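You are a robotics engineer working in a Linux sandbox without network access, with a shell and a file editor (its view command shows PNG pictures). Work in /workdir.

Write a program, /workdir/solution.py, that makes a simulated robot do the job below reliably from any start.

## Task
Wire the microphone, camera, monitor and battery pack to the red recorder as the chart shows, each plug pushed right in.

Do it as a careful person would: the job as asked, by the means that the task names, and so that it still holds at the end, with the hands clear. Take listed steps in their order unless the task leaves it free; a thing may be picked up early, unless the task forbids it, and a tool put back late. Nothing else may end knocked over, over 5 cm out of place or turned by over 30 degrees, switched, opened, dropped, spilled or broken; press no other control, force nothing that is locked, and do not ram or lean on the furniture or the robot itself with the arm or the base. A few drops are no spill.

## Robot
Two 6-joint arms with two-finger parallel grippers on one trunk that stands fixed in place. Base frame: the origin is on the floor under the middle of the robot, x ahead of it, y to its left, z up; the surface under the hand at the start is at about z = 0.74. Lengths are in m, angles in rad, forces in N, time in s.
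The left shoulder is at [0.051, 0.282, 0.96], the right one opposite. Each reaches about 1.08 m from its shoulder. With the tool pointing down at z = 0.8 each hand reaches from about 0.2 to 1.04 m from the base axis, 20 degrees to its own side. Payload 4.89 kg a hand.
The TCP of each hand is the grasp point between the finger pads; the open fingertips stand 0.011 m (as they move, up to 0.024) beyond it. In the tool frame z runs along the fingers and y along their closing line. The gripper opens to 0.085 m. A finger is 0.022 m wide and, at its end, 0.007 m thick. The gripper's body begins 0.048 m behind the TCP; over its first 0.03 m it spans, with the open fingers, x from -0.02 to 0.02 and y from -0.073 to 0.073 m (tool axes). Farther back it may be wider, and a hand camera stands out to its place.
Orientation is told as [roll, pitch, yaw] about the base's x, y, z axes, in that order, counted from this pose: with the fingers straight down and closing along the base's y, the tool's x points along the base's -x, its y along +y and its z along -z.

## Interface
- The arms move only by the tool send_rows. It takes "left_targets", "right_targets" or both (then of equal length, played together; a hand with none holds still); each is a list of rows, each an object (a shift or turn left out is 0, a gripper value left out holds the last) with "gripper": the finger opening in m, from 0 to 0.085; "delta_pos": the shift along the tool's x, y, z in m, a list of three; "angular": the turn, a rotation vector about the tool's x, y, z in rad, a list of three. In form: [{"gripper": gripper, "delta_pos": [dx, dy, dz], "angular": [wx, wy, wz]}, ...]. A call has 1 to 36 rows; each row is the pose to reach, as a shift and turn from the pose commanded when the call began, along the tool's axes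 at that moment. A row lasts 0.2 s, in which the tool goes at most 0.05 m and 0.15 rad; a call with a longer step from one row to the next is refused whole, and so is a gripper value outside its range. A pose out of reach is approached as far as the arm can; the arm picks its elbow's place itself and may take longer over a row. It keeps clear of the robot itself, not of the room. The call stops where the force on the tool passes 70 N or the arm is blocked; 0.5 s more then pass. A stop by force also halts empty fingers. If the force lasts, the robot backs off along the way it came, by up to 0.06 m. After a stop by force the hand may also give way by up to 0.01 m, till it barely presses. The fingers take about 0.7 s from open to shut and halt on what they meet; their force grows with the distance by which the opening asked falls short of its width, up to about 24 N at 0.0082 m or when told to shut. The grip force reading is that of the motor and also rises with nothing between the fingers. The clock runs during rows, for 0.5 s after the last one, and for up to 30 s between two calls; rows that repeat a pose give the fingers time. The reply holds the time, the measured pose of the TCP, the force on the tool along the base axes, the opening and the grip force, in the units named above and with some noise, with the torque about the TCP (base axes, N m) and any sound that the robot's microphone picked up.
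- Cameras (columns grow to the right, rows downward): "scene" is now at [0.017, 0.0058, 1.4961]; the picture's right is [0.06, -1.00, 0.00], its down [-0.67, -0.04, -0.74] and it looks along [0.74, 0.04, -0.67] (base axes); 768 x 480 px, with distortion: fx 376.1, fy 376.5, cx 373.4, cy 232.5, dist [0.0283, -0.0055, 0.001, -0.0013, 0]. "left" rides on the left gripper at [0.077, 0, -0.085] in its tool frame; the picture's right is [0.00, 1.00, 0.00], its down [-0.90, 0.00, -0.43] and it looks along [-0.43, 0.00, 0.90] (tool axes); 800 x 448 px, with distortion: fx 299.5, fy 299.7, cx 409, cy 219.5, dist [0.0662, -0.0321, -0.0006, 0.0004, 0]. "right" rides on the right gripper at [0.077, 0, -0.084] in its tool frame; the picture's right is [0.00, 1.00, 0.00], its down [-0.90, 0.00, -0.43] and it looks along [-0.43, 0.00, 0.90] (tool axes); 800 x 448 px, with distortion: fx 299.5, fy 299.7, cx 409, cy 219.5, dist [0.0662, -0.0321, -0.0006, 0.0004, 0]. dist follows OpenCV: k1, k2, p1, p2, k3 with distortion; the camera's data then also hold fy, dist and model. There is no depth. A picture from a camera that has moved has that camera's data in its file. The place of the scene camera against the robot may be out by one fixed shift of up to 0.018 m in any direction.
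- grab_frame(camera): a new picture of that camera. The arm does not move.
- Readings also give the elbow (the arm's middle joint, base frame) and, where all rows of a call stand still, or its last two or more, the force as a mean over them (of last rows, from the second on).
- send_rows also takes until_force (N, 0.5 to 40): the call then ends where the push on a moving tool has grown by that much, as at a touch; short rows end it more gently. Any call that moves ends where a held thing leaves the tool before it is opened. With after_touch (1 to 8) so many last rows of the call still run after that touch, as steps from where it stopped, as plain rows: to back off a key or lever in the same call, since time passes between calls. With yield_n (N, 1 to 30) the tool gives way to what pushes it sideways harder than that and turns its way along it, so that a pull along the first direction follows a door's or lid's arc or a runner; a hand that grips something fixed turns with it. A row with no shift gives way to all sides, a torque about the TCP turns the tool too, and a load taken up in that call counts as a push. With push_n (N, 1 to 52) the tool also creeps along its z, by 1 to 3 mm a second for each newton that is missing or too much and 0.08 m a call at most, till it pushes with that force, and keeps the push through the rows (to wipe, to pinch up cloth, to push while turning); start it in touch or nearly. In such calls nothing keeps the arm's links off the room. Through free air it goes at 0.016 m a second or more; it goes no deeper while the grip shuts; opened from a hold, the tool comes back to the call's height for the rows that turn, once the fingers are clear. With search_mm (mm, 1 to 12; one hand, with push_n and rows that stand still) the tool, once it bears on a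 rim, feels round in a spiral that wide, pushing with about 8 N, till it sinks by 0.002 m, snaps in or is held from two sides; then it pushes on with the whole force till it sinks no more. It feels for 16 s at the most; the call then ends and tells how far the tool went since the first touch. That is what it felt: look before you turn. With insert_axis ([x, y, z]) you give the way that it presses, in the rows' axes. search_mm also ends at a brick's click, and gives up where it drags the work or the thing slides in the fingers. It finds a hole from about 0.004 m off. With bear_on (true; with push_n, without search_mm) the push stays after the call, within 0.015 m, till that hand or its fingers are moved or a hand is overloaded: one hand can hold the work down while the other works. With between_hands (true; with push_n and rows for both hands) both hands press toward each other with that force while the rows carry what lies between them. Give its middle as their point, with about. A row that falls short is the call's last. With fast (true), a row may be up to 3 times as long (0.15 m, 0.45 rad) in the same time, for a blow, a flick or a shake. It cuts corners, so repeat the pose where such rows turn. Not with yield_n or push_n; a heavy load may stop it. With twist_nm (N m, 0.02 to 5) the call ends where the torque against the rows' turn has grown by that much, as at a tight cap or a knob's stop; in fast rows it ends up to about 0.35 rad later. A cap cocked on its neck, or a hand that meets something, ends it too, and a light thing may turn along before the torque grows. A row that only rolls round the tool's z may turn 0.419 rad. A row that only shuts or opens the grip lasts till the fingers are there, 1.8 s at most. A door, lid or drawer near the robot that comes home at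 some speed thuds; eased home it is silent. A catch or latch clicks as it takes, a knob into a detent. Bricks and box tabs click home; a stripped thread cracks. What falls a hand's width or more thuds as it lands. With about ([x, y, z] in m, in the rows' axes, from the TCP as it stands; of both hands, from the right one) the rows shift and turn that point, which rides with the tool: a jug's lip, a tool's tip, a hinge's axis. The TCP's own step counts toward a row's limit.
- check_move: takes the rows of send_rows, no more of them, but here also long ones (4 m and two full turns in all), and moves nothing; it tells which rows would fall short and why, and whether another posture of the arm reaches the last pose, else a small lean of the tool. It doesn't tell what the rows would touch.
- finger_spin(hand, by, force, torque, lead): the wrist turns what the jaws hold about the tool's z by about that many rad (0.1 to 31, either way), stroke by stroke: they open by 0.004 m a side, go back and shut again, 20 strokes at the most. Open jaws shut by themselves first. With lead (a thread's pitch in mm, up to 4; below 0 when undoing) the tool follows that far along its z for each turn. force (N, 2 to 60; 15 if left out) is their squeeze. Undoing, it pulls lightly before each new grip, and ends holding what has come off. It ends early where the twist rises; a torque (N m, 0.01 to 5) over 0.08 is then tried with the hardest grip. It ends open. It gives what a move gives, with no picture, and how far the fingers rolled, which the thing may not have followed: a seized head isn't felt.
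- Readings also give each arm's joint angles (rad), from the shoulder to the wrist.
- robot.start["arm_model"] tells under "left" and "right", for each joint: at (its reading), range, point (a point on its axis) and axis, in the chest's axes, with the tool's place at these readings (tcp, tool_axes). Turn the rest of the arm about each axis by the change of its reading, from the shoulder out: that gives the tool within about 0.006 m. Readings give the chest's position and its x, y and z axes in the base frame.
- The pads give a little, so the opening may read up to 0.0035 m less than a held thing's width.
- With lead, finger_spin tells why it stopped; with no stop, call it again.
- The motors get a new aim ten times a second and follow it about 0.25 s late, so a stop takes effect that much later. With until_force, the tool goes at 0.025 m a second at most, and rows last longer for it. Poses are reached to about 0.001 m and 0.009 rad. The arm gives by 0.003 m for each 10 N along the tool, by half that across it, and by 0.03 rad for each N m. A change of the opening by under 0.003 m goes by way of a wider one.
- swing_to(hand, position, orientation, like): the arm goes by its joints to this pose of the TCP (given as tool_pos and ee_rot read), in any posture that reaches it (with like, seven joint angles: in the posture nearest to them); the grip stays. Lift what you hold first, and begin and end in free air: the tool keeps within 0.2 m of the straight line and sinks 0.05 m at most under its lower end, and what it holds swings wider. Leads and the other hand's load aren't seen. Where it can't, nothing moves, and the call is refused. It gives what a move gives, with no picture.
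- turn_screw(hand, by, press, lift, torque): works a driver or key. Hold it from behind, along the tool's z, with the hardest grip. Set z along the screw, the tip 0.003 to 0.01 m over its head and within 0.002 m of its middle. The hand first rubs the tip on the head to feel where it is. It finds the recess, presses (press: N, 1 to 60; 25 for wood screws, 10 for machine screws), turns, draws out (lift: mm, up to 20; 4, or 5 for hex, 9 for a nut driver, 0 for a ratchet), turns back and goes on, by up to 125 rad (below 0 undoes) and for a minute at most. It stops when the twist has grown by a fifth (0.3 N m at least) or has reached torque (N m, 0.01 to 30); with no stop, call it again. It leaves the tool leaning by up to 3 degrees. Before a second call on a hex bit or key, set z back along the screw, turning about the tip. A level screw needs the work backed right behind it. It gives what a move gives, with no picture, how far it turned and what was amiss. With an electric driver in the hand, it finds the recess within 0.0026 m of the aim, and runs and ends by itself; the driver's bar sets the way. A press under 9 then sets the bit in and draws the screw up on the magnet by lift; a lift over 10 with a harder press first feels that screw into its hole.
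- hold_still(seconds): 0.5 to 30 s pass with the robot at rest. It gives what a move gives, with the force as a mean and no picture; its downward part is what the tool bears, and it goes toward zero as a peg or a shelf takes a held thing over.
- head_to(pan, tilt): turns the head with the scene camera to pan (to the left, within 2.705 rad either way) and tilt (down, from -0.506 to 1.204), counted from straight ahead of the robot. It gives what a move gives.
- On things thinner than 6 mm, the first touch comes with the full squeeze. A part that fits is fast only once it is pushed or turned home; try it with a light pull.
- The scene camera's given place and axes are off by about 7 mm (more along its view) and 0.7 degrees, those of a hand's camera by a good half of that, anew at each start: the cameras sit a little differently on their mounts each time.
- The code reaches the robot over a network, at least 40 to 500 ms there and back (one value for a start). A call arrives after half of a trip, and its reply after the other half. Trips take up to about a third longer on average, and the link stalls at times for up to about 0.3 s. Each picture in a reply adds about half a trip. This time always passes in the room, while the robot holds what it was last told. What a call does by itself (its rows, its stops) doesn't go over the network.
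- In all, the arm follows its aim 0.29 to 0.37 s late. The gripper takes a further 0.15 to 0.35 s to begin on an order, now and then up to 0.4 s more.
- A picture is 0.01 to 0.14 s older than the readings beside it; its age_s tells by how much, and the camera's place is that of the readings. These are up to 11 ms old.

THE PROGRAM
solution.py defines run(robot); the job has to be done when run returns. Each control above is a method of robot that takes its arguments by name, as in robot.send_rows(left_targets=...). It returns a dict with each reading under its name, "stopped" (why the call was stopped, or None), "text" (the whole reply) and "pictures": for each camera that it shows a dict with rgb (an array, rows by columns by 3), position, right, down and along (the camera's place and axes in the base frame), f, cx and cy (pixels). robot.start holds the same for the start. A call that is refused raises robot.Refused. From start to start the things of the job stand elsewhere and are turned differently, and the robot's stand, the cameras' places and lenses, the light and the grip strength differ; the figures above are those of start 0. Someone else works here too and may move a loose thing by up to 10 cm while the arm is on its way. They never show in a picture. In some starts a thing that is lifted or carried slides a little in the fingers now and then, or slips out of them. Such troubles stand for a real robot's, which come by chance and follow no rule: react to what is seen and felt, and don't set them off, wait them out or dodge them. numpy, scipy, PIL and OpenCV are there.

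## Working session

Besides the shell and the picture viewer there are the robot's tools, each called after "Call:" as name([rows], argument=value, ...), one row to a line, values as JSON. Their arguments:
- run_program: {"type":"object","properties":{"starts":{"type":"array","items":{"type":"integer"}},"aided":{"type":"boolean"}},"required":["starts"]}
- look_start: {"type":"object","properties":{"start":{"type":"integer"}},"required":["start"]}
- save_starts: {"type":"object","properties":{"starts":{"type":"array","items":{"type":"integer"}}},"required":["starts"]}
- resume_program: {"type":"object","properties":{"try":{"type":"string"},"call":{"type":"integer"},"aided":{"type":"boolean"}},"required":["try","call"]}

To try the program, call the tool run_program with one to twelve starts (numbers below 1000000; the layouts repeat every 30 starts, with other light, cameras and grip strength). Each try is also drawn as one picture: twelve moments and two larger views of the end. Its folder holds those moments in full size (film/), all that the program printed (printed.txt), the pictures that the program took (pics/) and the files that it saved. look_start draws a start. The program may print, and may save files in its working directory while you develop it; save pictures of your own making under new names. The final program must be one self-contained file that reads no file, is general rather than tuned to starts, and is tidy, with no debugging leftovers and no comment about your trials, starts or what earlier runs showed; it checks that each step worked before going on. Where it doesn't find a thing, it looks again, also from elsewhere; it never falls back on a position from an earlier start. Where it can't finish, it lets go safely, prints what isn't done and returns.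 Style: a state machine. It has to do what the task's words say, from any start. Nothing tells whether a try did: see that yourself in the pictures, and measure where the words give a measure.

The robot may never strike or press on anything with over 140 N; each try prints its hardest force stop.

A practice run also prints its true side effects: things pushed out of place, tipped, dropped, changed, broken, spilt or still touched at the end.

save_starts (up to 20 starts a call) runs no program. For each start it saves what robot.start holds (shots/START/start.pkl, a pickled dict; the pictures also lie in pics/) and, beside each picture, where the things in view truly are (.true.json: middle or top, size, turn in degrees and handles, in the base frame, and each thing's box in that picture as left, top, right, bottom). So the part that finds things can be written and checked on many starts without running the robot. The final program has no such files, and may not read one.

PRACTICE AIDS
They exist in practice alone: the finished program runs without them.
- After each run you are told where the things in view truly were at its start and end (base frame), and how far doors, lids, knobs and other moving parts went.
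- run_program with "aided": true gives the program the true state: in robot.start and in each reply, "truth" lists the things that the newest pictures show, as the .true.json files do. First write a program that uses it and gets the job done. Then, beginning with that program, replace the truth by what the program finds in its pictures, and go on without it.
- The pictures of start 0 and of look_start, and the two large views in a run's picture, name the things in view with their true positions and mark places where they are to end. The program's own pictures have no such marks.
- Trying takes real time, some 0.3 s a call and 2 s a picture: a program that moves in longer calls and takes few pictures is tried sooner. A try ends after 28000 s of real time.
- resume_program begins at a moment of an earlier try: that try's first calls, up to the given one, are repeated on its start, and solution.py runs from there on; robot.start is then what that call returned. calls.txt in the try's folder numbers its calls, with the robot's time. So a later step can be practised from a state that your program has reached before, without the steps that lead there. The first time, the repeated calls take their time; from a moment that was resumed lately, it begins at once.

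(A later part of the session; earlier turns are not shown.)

View /workdir/view/a.png

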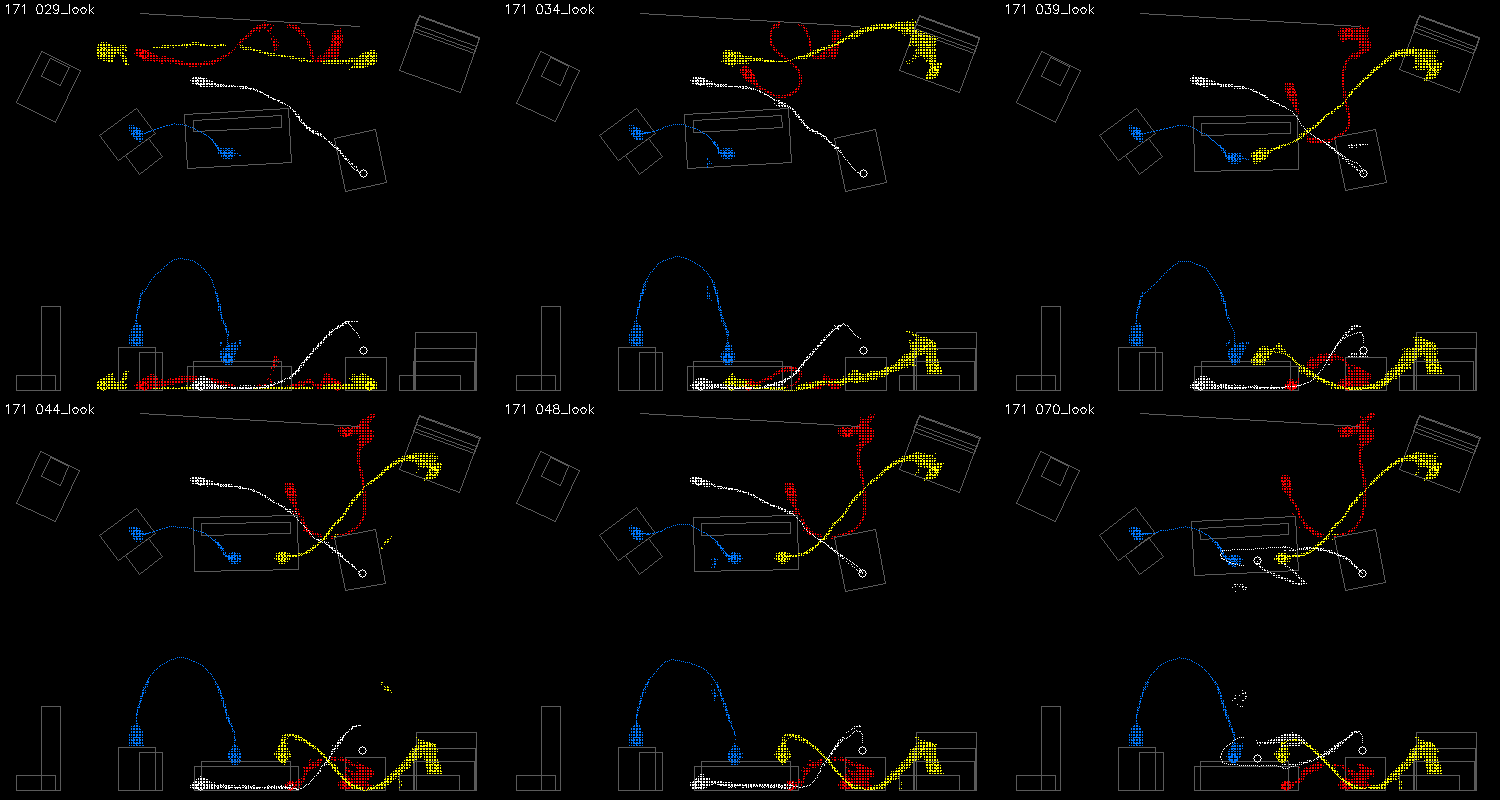

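```bash
cd /workdir && wc -l src/*.py && cat dev/mk.sh && cat dev/dbg.py && cat src/a_head.py
```

```text
   175 src/a_head.py
   115 src/b_arm.py
   151 src/c_route.py
   181 src/d_view.py
   116 src/e1_devices.py
    60 src/e2_room.py
   263 src/e3_leads.py
    97 src/f_robot.py
   120 src/g1_plan.py
   264 src/g2_scene.py
   215 src/g3_snags.py
   475 src/h_job.py
  2232 total
#!/bin/bash
cd /workdir; cat src/[a-y]*_*.py dev/dbg.py $@ > solution.py; python3 -c "import solution"

# ======== development only
import pickle,time,os
np.set_printoptions(precision=3,suppress=True,linewidth=200)
_T0=time.time(); _N=[0]; _J=[None]; _CAP=4000; _STOP=None; _ALL=[s for p in WIRING.values() for s in p]; RELIEF=0.01
class _Abort(BaseException): pass
def _mm(v): return np.round(1000*np.asarray(v),1)
def _save(name,obj):
    _N[0]+=1; pickle.dump(obj,open(f'{_N[0]:03d}_{name}.pkl','wb'))
def _plain(o):
    if isinstance(o,Pose): return ('P',np.array(o.p),np.array(o.R))
    if isinstance(o,Socket): return ('S',_ALL.index(o))
    if isinstance(o,dict): return {_plain(k):_plain(v) for k,v in o.items()}
    if isinstance(o,(list,set)): return [_plain(v) for v in o]
    if isinstance(o,(Room,Scene,Mount,Move,Grasp,Snag)): return ('O',type(o).__name__,_plain(o.__dict__))
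    return o
def _unplain(o):
    if isinstance(o,tuple) and o and isinstance(o[0],str):
        if o[0]=='P': return Pose(o[1],o[2])
        if o[0]=='S': return _ALL[o[1]]
        if o[0]=='O':
            x=object.__new__(globals()[o[1]]); x.__dict__.update(_unplain(o[2]))
            if o[1]=='Scene' and isinstance(x.plugged,list): x.plugged={s:0.0 for s in x.plugged}; x.doubted=[]
            return x
    if isinstance(o,dict): return {_unplain(k):_unplain(v) for k,v in o.items()}
    if isinstance(o,list): return [_unplain(v) for v in o]
    return o
class _Robot:
    def __init__(s,r): s.r=r; s.start=r.start; s.Refused=r.Refused; s.calls=0; s.pics=[]; s.heard=[]
    def send_rows(s,**k):
        if time.time()-_T0>_CAP: print('TIME CAP'); raise _Abort
        s.calls+=1; o=s.r.send_rows(**k)
        h='left' if 'left_targets' in k else 'right'; st=(o['stopped'] or '').replace('; the commanded pose is now the measured one','')[:95]
        if o.get('heard'): s.heard.append(o['heard'])
        _F.write(f"{s.calls} t{o.get('clock',0):.0f} {h[0]} n{len(k[h+'_targets'])} {' '.join(f'{a[:5]}={b}' for a,b in k.items() if 'targ' not in a and 'axis' not in a)} p{_mm(o[h+'_tool_pos'])} F{np.array(o[h+'_ft_force']).round(1)} T{np.linalg.norm(o[h+'_ft_torque']):.2f} w{o[h+'_gripper_width']:.4f} {(o.get('heard') or '').upper()} {st} {[v for a,v in o.items() if 'went' in a] or ''}\n"); _F.flush()
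        return o
    def grab_frame(s,camera):
        s.calls+=1; o=s.r.grab_frame(camera=camera); p=dict(o['pictures'][camera]); p['rgb']=cv2.imencode('.jpg',np.asarray(p['rgb'],np.uint8),[1,98,cv2.IMWRITE_JPEG_SAMPLING_FACTOR,cv2.IMWRITE_JPEG_SAMPLING_FACTOR_444])[1]
        if o.get('heard'): _log('HEARD AT PICTURE',o['heard'])
        s.pics.append((camera,p,{k:v for k,v in _J[0].arms.reading.items() if k not in('pictures','text','truth','arm_model')},o.get('truth'))); return o
def _log(*a): _F.write(' '.join(str(x) for x in a)+'\n'); _F.flush()
def _truth(r,name):
    T={tuple(t['centre']) for p in r.pics for t in (p[3] or []) if t['name']==name}; return np.array(list(T)).reshape(-1,3)
def _wrap(name):
    f=getattr(Job,name)
    def g(self):
        if name=='choose' and time.time()-_T0>_CAP: print('TIME CAP'); raise _Abort
        if name=='take' and _STOP=='snags': raise _Abort
        r=self.arms.robot; r.pics=[]; t=time.time(); c=time.process_time(); before=_plain(dict(mounts=self.mounts,scene=self.scene,move=self.move,snag=self.snag,history=self.history,calls=r.calls,reading={k:v for k,v in self.arms.reading.items() if k not in('pictures','text','truth','arm_model')}))
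        _log(f'== {name} (call {r.calls})')
        try: return f(self)
        except Trouble as e: _log('TROUBLE',e); print(f'[{_N[0]+1}]',end=' '); raise
        finally:
            _save(name,dict(before=before,after=_plain(dict(mounts=self.mounts,scene=self.scene,move=self.move,snag=self.snag)),pics=r.pics)) if r.pics or name in('choose','let_go','recover') else None
            m=self.move; sc=self.scene
            if name in('choose','take_caught') and m: _log('   plan',m.hand,m.colour,m.socket or ('shift',_mm(m.spot.p-m.plug.p) if m.spot else '',m.spot.R[:,2].round(1) if m.spot else ''),f'cost {m.grasp.cost:.1f}/{m.cost:.1f} pitch {np.degrees(np.arccos(m.grasp.held.R[2,2])):.0f} roll {np.degrees(m.grasp.roll):.0f} plug',_mm(m.plug.p),m.plug.R[:,2].round(2),'w',m.grasp.width)
            if name in('look','survey') and sc and sc.loose:
                for col in LEADS:
                    T=_truth(r,col+' plug')
                    _log('  ',col,len(sc.cables[col]),'in',2-len(sc.open_sockets(col)),[(_mm(p.p).round().tolist(),round(float(np.degrees(np.arcsin(p.R[2,2])))),round(float(np.degrees(np.arcsin(p.R[2,1])))),_mm(min(T-p.p,key=np.linalg.norm)).round().tolist() if len(T) else '') for p in sc.loose[col]])
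                if self.snags: _log('   snags',[(s.colour,s.thing,s.entries and _mm([*s.entries.values(),*s.free.values()])) for s in self.snags])
                if sc.doubted: _log('   DOUBTED',len(sc.doubted))
            if name=='aim' and m and m.socket:
                P=self.arms.pose(m.hand)@m.grasp.held; T=_truth(r,m.colour+' plug'); k=LEADS[m.colour]
                _log('   inhand err',_mm(min(P.local(T),key=np.linalg.norm)-[0,0,(k.tip-RELIEF)/2]) if len(T) else '','mouth moved',_mm(sc.room.mouth(m.socket).p-_unplain(before['scene']).room.mouth(m.socket).p))
            _log(f'   {name} took {time.time()-t:.0f}s cpu {time.process_time()-c:.0f}s file {_N[0]}')
    g.__name__=name; setattr(Job,name,g)
for _n in ('survey','look','choose','take','aim','insert','press_again','lay_down','let_go','recover','finish','take_caught','lead_round','hold_chart','draw_out','clasp_device','lift_off'):
    if hasattr(Job,_n): _wrap(_n)
_fd=find_device
def find_device(views,name,*a):
    o=_fd(views,name,*a)
    if len(views)==1 or o[1]<0.3: _log('   device',name,len(views),round(o[1],2))
    return o
def run(robot):
    global _F
    _F=open('log.txt','w'); r=_Robot(robot); j=_J[0]=Job(r)
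    try: j.run()
    except _Abort: pass
    finally: print('plugged',len(j.scene.plugged) if j.scene else None,'setbacks',j.setbacks,'calls',r.calls,[h for h in r.heard if h!='snap'],f'real {time.time()-_T0:.0f}s cpu {time.process_time():.0f}s')
"""Wire the microphone, camera, monitor and battery pack to the red recorder.

The program surveys the table with both hand cameras, then runs a state machine
that takes one plug at a time: look, choose, take, aim, insert, let go, look again.
A lead that is caught under the chart or a device is first drawn out with both hands.
"""
import itertools
from dataclasses import dataclass, field, replace

import cv2
import numpy as np
from scipy import fft
from scipy.ndimage import gaussian_filter, maximum_filter1d
from scipy.optimize import least_squares
from scipy.sparse.csgraph import connected_components, dijkstra
from scipy.spatial import cKDTree
from scipy.spatial.transform import Rotation

HANDS = ("left", "right")
SIDE = {"left": 1.0, "right": -1.0}
OTHER = {"left": "right", "right": "left"}
AHEAD, LEFT, UP = np.eye(3)
TABLE = 0.74


class Trouble(Exception):
    """A step did not go as it should."""


# ------------------------------------------------------------------ the things

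@dataclass(frozen=True)
class LeadKind:
    length: float   # of the cable between the plugs
    width: float    # of the plug's body
    tip: float      # length of the metal tip

    @property
    def flat(self):
        return self.width > THICK


THICK, BODY = 0.013, 0.030   # of every plug
CABLE = 0.006
LEADS = {
    "blue": LeadKind(0.40, 0.021, 0.009),
    "yellow": LeadKind(0.47, 0.021, 0.009),
    "white": LeadKind(0.41, 0.013, 0.010),
    "red": LeadKind(0.47, 0.013, 0.014),
}


@dataclass(frozen=True)
class Socket:
    device: str
    label: str
    colour: str
    u: float
    v: float

    def __str__(self):
        return f"{self.colour} plug in {self.device} {self.label}"


# The chart's wiring.
WIRING = {
    "blue": (Socket("recorder", "CAMERA", "blue", -0.023, -0.028),
             Socket("camera", "OUT", "blue", 0.0145, 0.010)),
    "yellow": (Socket("recorder", "SCREEN", "yellow", 0.069, -0.028),
               Socket("monitor", "IN", "yellow", 0.0, -0.036)),
    "white": (Socket("recorder", "POWER", "white", 0.023, -0.028),
              Socket("battery", "OUT", "white", 0.0, -0.026)),
    "red": (Socket("recorder", "MIC", "red", -0.069, -0.028),
            Socket("microphone", "OUT", "red", 0.0, -0.036)),
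}
# The recorder's flat plugs go in before its round ones, as the hand must lean along its row
# of sockets for them, and the leads in front before those behind, so that none gets tangled.
SOCKETS = [WIRING[colour][end] for colour, end in (
    ("blue", 0), ("blue", 1), ("white", 1), ("yellow", 1),
    ("yellow", 0), ("white", 0), ("red", 1), ("red", 0))]

# Each device in its own axes (u along its labels, v away from its front): the
# height of the face with the sockets, and boxes (u0, u1, v0, v1, top) round it.
FACE = {"recorder": 0.0455, "camera": 0.0795, "battery": 0.0615,
        "microphone": 0.0275, "monitor": 0.0275}
SOLIDS = {
    "recorder": [(-0.100, 0.100, -0.052, 0.052, 0.046), (-0.085, 0.085, 0.017, 0.039, 0.055)],
    "camera": [(-0.045, 0.043, -0.011, 0.050, 0.082), (-0.028, 0.028, -0.056, -0.011, 0.072)],
    "battery": [(-0.040, 0.040, -0.052, 0.052, 0.062)],
    "microphone": [(-0.042, 0.042, -0.055, 0.055, 0.028), (-0.020, 0.020, 0.012, 0.052, 0.161)],
    "monitor": [(-0.062, 0.062, -0.055, 0.055, 0.028), (-0.062, 0.062, 0.024, 0.057, 0.055),
                (-0.062, 0.062, 0.031, 0.057, 0.080), (-0.062, 0.062, 0.038, 0.057, 0.110)],
}
CAMERA_PLATE = (-0.059, -0.056, 0), (0.059, 0.056, 0.009)   # white, under the camera
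CHART_WIDTH, CHART_SLOPE, CHART_DEPTH = 0.42, 0.305, 0.195
CHART_LEAN = np.radians(30)


# -------------------------------------------------------------------- geometry

def unit(v):
    v = np.asarray(v, float)
    return v / np.linalg.norm(v, axis=-1, keepdims=True)


def level(v):
    return np.asarray(v) * [1, 1, 0]


def distance(a, b):
    return np.linalg.norm(a - b, axis=-1)


def combinations(*values):
    """Every combination of the values, as one array for each of them."""
    return np.array(list(itertools.product(*values)), float).T


def turn(axis, angle):
    """Rotation matrices about an axis, for one angle or an array of them."""
    return Rotation.from_rotvec(np.asarray(axis) * np.asarray(angle)[..., None]).as_matrix()


def frame(z, x):
    """Axes with the given z and an x as near as can be to the given one."""
    z = unit(z)
    x = unit(x - z * np.sum(x * z, -1, keepdims=True))
    return np.stack([x, np.cross(z, x), z], -1)


def angle_between(a, b):
    """Angle of the rotation that takes axes a to axes b."""
    return np.arccos(np.clip((np.sum(a * b, (-1, -2)) - 1) / 2, -1, 1))


@dataclass(frozen=True)
class Pose:
    """A place p and axes R; both may be stacks."""
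    p: np.ndarray
    R: np.ndarray

    def __getitem__(self, index):
        return Pose(self.p[index], self.R[index])

    def __matmul__(self, other):
        return Pose(self.p + (self.R @ other.p[..., None])[..., 0], self.R @ other.R)

    def inverse(self):
        back = np.swapaxes(self.R, -1, -2)
        return Pose(-(back @ self.p[..., None])[..., 0], back)

    def shifted(self, step):
        p = self.p + step
        return Pose(p, np.broadcast_to(self.R, p.shape + (3,)))

    def points(self, local):
        return self.p[..., None, :] + np.asarray(local) @ np.swapaxes(self.R, -1, -2)

    def local(self, points):
        return (np.asarray(points) - self.p) @ self.R


def stack(poses):
    return Pose(np.concatenate([np.reshape(pose.p, (-1, 3)) for pose in poses]),
                np.concatenate([np.reshape(pose.R, (-1, 3, 3)) for pose in poses]))


def on_table(x, y, yaw):
    return Pose(np.array([x, y, TABLE]), turn(UP, yaw))


def yaw_of(direction):
    return np.arctan2(direction[..., 1], direction[..., 0])
```

```bash
cd /workdir && cat src/g2_scene.py
```

```text
# --------------------------------------------------------------------- planning

# A pose of the left hand (x, y, z, then degrees about x, y and z); the right mirrors it.
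PARK = (0.58, 0.36, 1.03, 0, 0, 0)


def station(hand, values, origin=(0, 0, 0)):
    return tilted(hand, values[:3], *values[3:]).shifted(origin)


def parked_arm(hand):
    return arm_at(hand, station(hand, PARK), hand_balls(0))


@dataclass
class Move:
    """What a hand is to do with a plug: put it in a socket, or else lay it down at a spot."""
    hand: str
    colour: str
    plug: Pose
    grasp: Grasp
    cost: float = 0.0
    socket: Socket = None
    spin: float = 0.0
    spot: Pose = None

    def likeness(self, other):
        """0 for another plug or purpose, 1 for the same, and 2 if the grasp is the same too."""
        if (self.colour != other.colour or (self.socket is None) != (other.socket is None)
                or distance(self.plug.p, other.plug.p) > 0.12):
            return 0
        return 1 + int(angle_between(self.grasp.tool.R, other.grasp.tool.R) < 0.15)


def cheapest(moves):
    return min(moves, key=lambda move: move.cost, default=None)


def least_cost(moves):
    return min((move.cost for move in moves), default=np.inf)


@dataclass
class Scene:
    """What the last look showed, and which sockets have their plugs."""
    room: Room
    plugged: dict = field(default_factory=dict)   # by socket, the turn of its plug
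    doubted: list = field(default_factory=list)   # sockets whose plugs may have come loose
    cables: dict = field(default_factory=dict)    # by colour, places on the lead
    loose: dict = field(default_factory=dict)     # by colour, poses of the loose plugs

    def open_sockets(self, colour=None):
        return [socket for socket in SOCKETS
                if socket not in self.plugged and colour in (None, socket.colour)]

    def other_end(self, colour, plug):
        ends = [end for end in self.ends(colour) if distance(end, plug.p) > 0.012]
        return ends[0] if ends else plug.p - 0.3 * plug.R[:, 2]

    def obstacles(self, other_arm, colour=None, plug=None):
        """All that is in a hand's way, but for a colour's whole lead or the plug to be taken."""
        def counts(its_colour, places, reach):
            if its_colour != colour:
                return np.ones(np.shape(places)[:-1], bool)
            return distance(places, plug.p) > reach if plug else np.zeros(np.shape(places)[:-1], bool)

        balls = [other_arm + [0, 0, 0, 0.025]]
        stem = [(0, 0, z, CABLE / 2) for z in (-0.028, -0.036, -0.044)]
        for socket, spin in self.plugged.items():
            seated = self.room.seated(socket, spin)
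            if not plug or distance(seated.p, plug.p) > 0.012:
                balls.append(placed(seated, np.vstack([plug_balls(LEADS[socket.colour]), stem])))
        # Loose plugs may be brushed, as they slide aside.
        balls += [placed(other, plug_balls(LEADS[its_colour])) - [0, 0, 0, 0.003] for its_colour in LEADS
                  for other in self.loose[its_colour] if counts(its_colour, other.p, 0.012)]
        cables = np.vstack([places[counts(its_colour, places, 0.13)]
                            for its_colour, places in self.cables.items()])
        for end in itertools.chain(*map(self.ends, LEADS)):
            cables = cables[distance(cables, end) > 0.022]
        return Obstacles(self.room.boxes(), np.vstack(balls), cables)

    # ---- keeping up with what is seen

    def update(self, sights, pops):
        """Find the cables and loose plugs anew; gives how many plugs have left their sockets."""
        before = len(self.plugged)
        for colour, places in find_cables(sights, self.room).items():
            self.cables[colour] = places[places[:, 3] > 0.7, :3]
            filled = [socket for socket in WIRING[colour] if socket in self.plugged]
            empty = [socket for socket in filled if not self.shows_plug(socket)]
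            for socket in set(filled) - set(empty):
                places = places[distance(places[:, :3], self.room.seated(socket).p) > 0.04]
            wanted = 2 - len(filled)
            plugs = find_plugs(sights, colour, places, wanted + len(empty))
            if pops or len(plugs) > wanted:
                self.plugged = {key: spin for key, spin in self.plugged.items() if key not in empty}
            self.loose[colour] = plugs[:len(self.open_sockets(colour))]
            self.drop_strays(colour)
            self.fill_gaps(sights, colour)
        return before - len(self.plugged)

    def plugs(self, colour):
        seated = [self.room.seated(socket) for socket in WIRING[colour] if socket in self.plugged]
        return seated + self.loose[colour]

    def ends(self, colour):
        return [plug.p for plug in self.plugs(colour)]

    def fill_gaps(self, sights, colour):
        """Follow a lead that rises from a socket through the places where few views show it."""
        plugs = self.plugs(colour)
        if len(plugs) == 2 > len(self.loose[colour]):
            courses = [follow_lead(sights, self.room, colour, *ends) for ends in (plugs, plugs[::-1])]
            self.cables[colour] = np.vstack([self.cables[colour], max(courses, key=lambda course: course[0])[1]])

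    def drop_strays(self, colour):
        """Forget specks, and places that the lead is too short to reach."""
        places = self.cables[colour]
        detour = sum(distance(places, end) for end in self.ends(colour))
        self.cables[colour] = places[(run_lengths(places) > 0.035) & (detour < LEADS[colour].length + 0.07)]

    def shows_plug(self, socket):
        """Whether a lead of the right colour is seen to rise from a socket."""
        x, y, z = (self.cables[socket.colour] - self.room.seated(socket).p).T
        return np.any((z > -0.005) & (z < 0.08) & (np.hypot(x, y) < 0.008 + 0.35 * z))

    def all_seen(self):
        return all(len(self.loose[colour]) == len(self.open_sockets(colour)) for colour in LEADS)

    def guess_lead(self, move):
        """Until the next look, take a lead that was just moved to arch to its other end."""
        colour = move.colour
        self.cables[colour] = np.zeros((0, 3))
        if move.socket in self.plugged:
            others = [socket for socket in WIRING[colour] if socket != move.socket]
            a = self.room.seated(move.socket).p
            b = self.room.seated(others[0]).p if others[0] in self.plugged else self.other_end(colour, move.plug)
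            far_share = 1 if others[0] in self.plugged else 0.2
            t, rise = combinations(np.linspace(0.05, 0.95, 40), (0.10, 0.15, 0.21))[..., None]
            self.cables[colour] = (a + t * t * (3 - 2 * t) * (b - a)
                                   + 3 * t * (1 - t) * (1 - t + t * far_share) * rise * UP)
        self.loose[colour] = []

    # ---- choosing the next move

    def tasks(self):
        """The open sockets in their order, each with the loose plug that is meant for it."""
        meant = {}
        for colour, (recorder, device) in WIRING.items():
            sockets = [socket for socket in (device, recorder) if socket not in self.plugged]
            plugs = sorted(self.loose[colour], key=lambda plug: distance(plug.p, self.room.mouth(device).p))
            if len(plugs) < len(sockets):
                sockets = sorted(sockets, key=lambda socket: sum(
                    distance(plug.p, self.room.mouth(socket).p) for plug in plugs))
            meant.update(zip(sockets, plugs))
        return [(socket, meant[socket]) for socket in SOCKETS if socket in meant]

    def plan(self, history):
        """The first plug in the order that can be wired well, or else brought to where it can."""
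        def priced(moves, delay):
            for move in moves:
                move.cost += delay + 3 * sum(move.likeness(earlier) ** 1.3 for earlier in history)
                move.cost += 7 * sum(bool(move.spot and earlier.spot) for earlier in history
                                     if earlier.colour == move.colour)
            return moves

        moves, waiting = [], self.open_sockets()
        flat_waits = any(socket.device == "recorder" and LEADS[socket.colour].flat for socket in waiting)
        for socket, plug in self.tasks():
            crowds = flat_waits and socket.device == "recorder" and not LEADS[socket.colour].flat
            delay = 8 * waiting.index(socket) + 15 * (socket.colour != waiting[0].colour) + 30 * crowds
            if delay < least_cost(moves):
                moves += priced(self.plan_wiring(plug, socket), delay)
            if delay + 20 < least_cost(moves):
                moves += priced(self.plan_shifts(plug, socket), delay)
        if least_cost(moves) > 2 * HOPELESS:
            raise Trouble("no loose plug is seen within reach")
        return cheapest(moves)

    def grasps(self, hand, colour, plug, other_arm, best_pitch, options):
        return grasp_options(hand, plug, (LEADS[colour].width, THICK),
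                             self.obstacles(other_arm, colour, plug), best_pitch, **options)

    def plan_wiring(self, plug, socket):
        """Moves that take a plug straight to its socket."""
        colour, moves = socket.colour, []
        for hand in HANDS:
            other_arm = parked_arm(OTHER[hand])
            grasps = self.grasps(hand, colour, plug, other_arm, 45, FOR_WIRING)
            obstacles, other_end = self.obstacles(other_arm, colour), self.other_end(colour, plug)
            insertions = {}
            for k in np.flatnonzero(grasps.cost < 50)[np.argsort(grasps.cost[grasps.cost < 50])]:
                grasp = grasps[k]
                way = tuple(grasp.held.R.round(2).flat)
                if way not in insertions:
                    insertions[way] = plan_insertion(hand, grasp, socket, self.room, obstacles, other_end)
                cost, spin = insertions[way]
                if cost < HOPELESS:
                    moves.append(Move(hand, colour, plug, grasp, grasp.cost + cost, socket, spin))
        return moves

    def plan_press(self, socket):
        """A move that takes hold of a plug in its socket, to push it home again, or None."""
        plug = self.room.seated(socket, self.plugged[socket])
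        grasps = {hand: self.grasps(hand, socket.colour, plug, parked_arm(OTHER[hand]), 45, FOR_WIRING).best()
                  for hand in HANDS}
        return cheapest(Move(hand, socket.colour, plug, grasp, grasp.cost, socket, self.plugged[socket])
                        for hand, grasp in grasps.items() if grasp.cost < 50)

    def plan_shifts(self, plug, socket):
        """Moves that lay a plug, taken by its body or its cable, where it can be wired from."""
        colour, moves = socket.colour, []
        for hand in HANDS:
            other_arm = parked_arm(OTHER[hand])
            grasps = [self.grasps(hand, colour, plug, other_arm, 80, FOR_SHIFTING).best()]
            if grasps[0].cost > 8:
                grasps += pinch_options(hand, plug, self.cables[colour],
                                        self.obstacles(other_arm, colour, plug))
            moves += [Move(hand, colour, plug, grasp, grasp.cost) for grasp in grasps if grasp.cost < 60]
        moves = sorted(moves, key=lambda move: move.cost)[:2]
        for move in moves:
            cost, move.spot = self.best_spot(move, socket)
            move.cost = 12 + 0.7 * move.cost + cost
        return [move for move in moves if move.cost < HOPELESS]

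    def best_spot(self, move, socket):
        """Where to lay a plug so that it is easy to wire from there, and the cost of doing both."""
        colour, plug, kind = move.colour, move.plug, LEADS[move.colour]
        around = self.obstacles(parked_arm(OTHER[move.hand]), colour)
        other_end = self.other_end(colour, plug)
        dx, dy, swing = combinations(np.arange(-0.2, 0.21, 0.02), np.arange(-0.21, 0.22, 0.03),
                                     np.radians(range(-100, 101, 20)))
        spots = Pose(np.column_stack([plug.p[0] + dx, plug.p[1] + dy, TABLE + THICK / 2 + 0 * dx]),
                     turn(UP, yaw_of(plug.R[:, 2]) + swing) @ frame(AHEAD, UP))
        span = distance(spots.p, other_end)
        cost = 15 * np.hypot(dx, dy) + 0.5 * np.abs(swing)
        cost += HOPELESS * (distance(spots.p, plug.p) + 0.06 * np.abs(swing) < 0.025)
        # The cable is springy: the plug stays put if it points away from the other end, well out.
        cost += 3 * (1 - np.sum(spots.R[..., 2] * unit(level(spots.p - other_end)), 1))
        cost += 15 * np.maximum(0.7 * kind.length - span, 0)
        longest = distance(plug.p, other_end)
        if len(self.loose[colour]) == 2:
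            cost += 100 * np.maximum(longest - 0.03 - span, 0)
            longest += 0.15
        cost += 200 * np.maximum(span - max(kind.length - 0.07, longest), 0)
        margin = spots.points([(0, 0, z) for z in (-0.04, -0.015, 0.015)]), 0.02
        cost += 4 * nearness(around.clearance(*margin, table=False), 0.006)
        cost += 2 * pressing(around.cable_clearance(*margin), 0.005)
        cost += HOPELESS * (np.abs(self.room.chart.local(spots.p)[:, 1] + 0.16) > 0.14)
        few = np.argsort(cost)[:400]
        spots, cost = spots[few], cost[few]
        body = body_balls(kind.width + 0.009)
        cost += pose_cost(move.hand, laying(move.grasp, plug, spots), body, around)
        retake = spots @ Pose(np.array([0.019, 0, -0.0145]), turn(LEFT, -np.pi / 4))
        rough = np.minimum(*(pose_cost(hand, retake.shifted(0.015 * AHEAD), body,
                                       self.obstacles(parked_arm(OTHER[hand]), colour)) for hand in HANDS))
        few = np.argsort(cost + rough)[:6]
        others = [other for other in self.loose[colour] if distance(other.p, plug.p) > 0.012]
        later = replace(self, cables={**self.cables, colour: np.zeros((0, 3))},
                        loose={**self.loose, colour: others})
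        totals = [cost[k] + min(least_cost(later.plan_wiring(spots[k], socket)), HOPELESS) for k in few]
        return min(totals), spots[few[np.argmin(totals)]]
```

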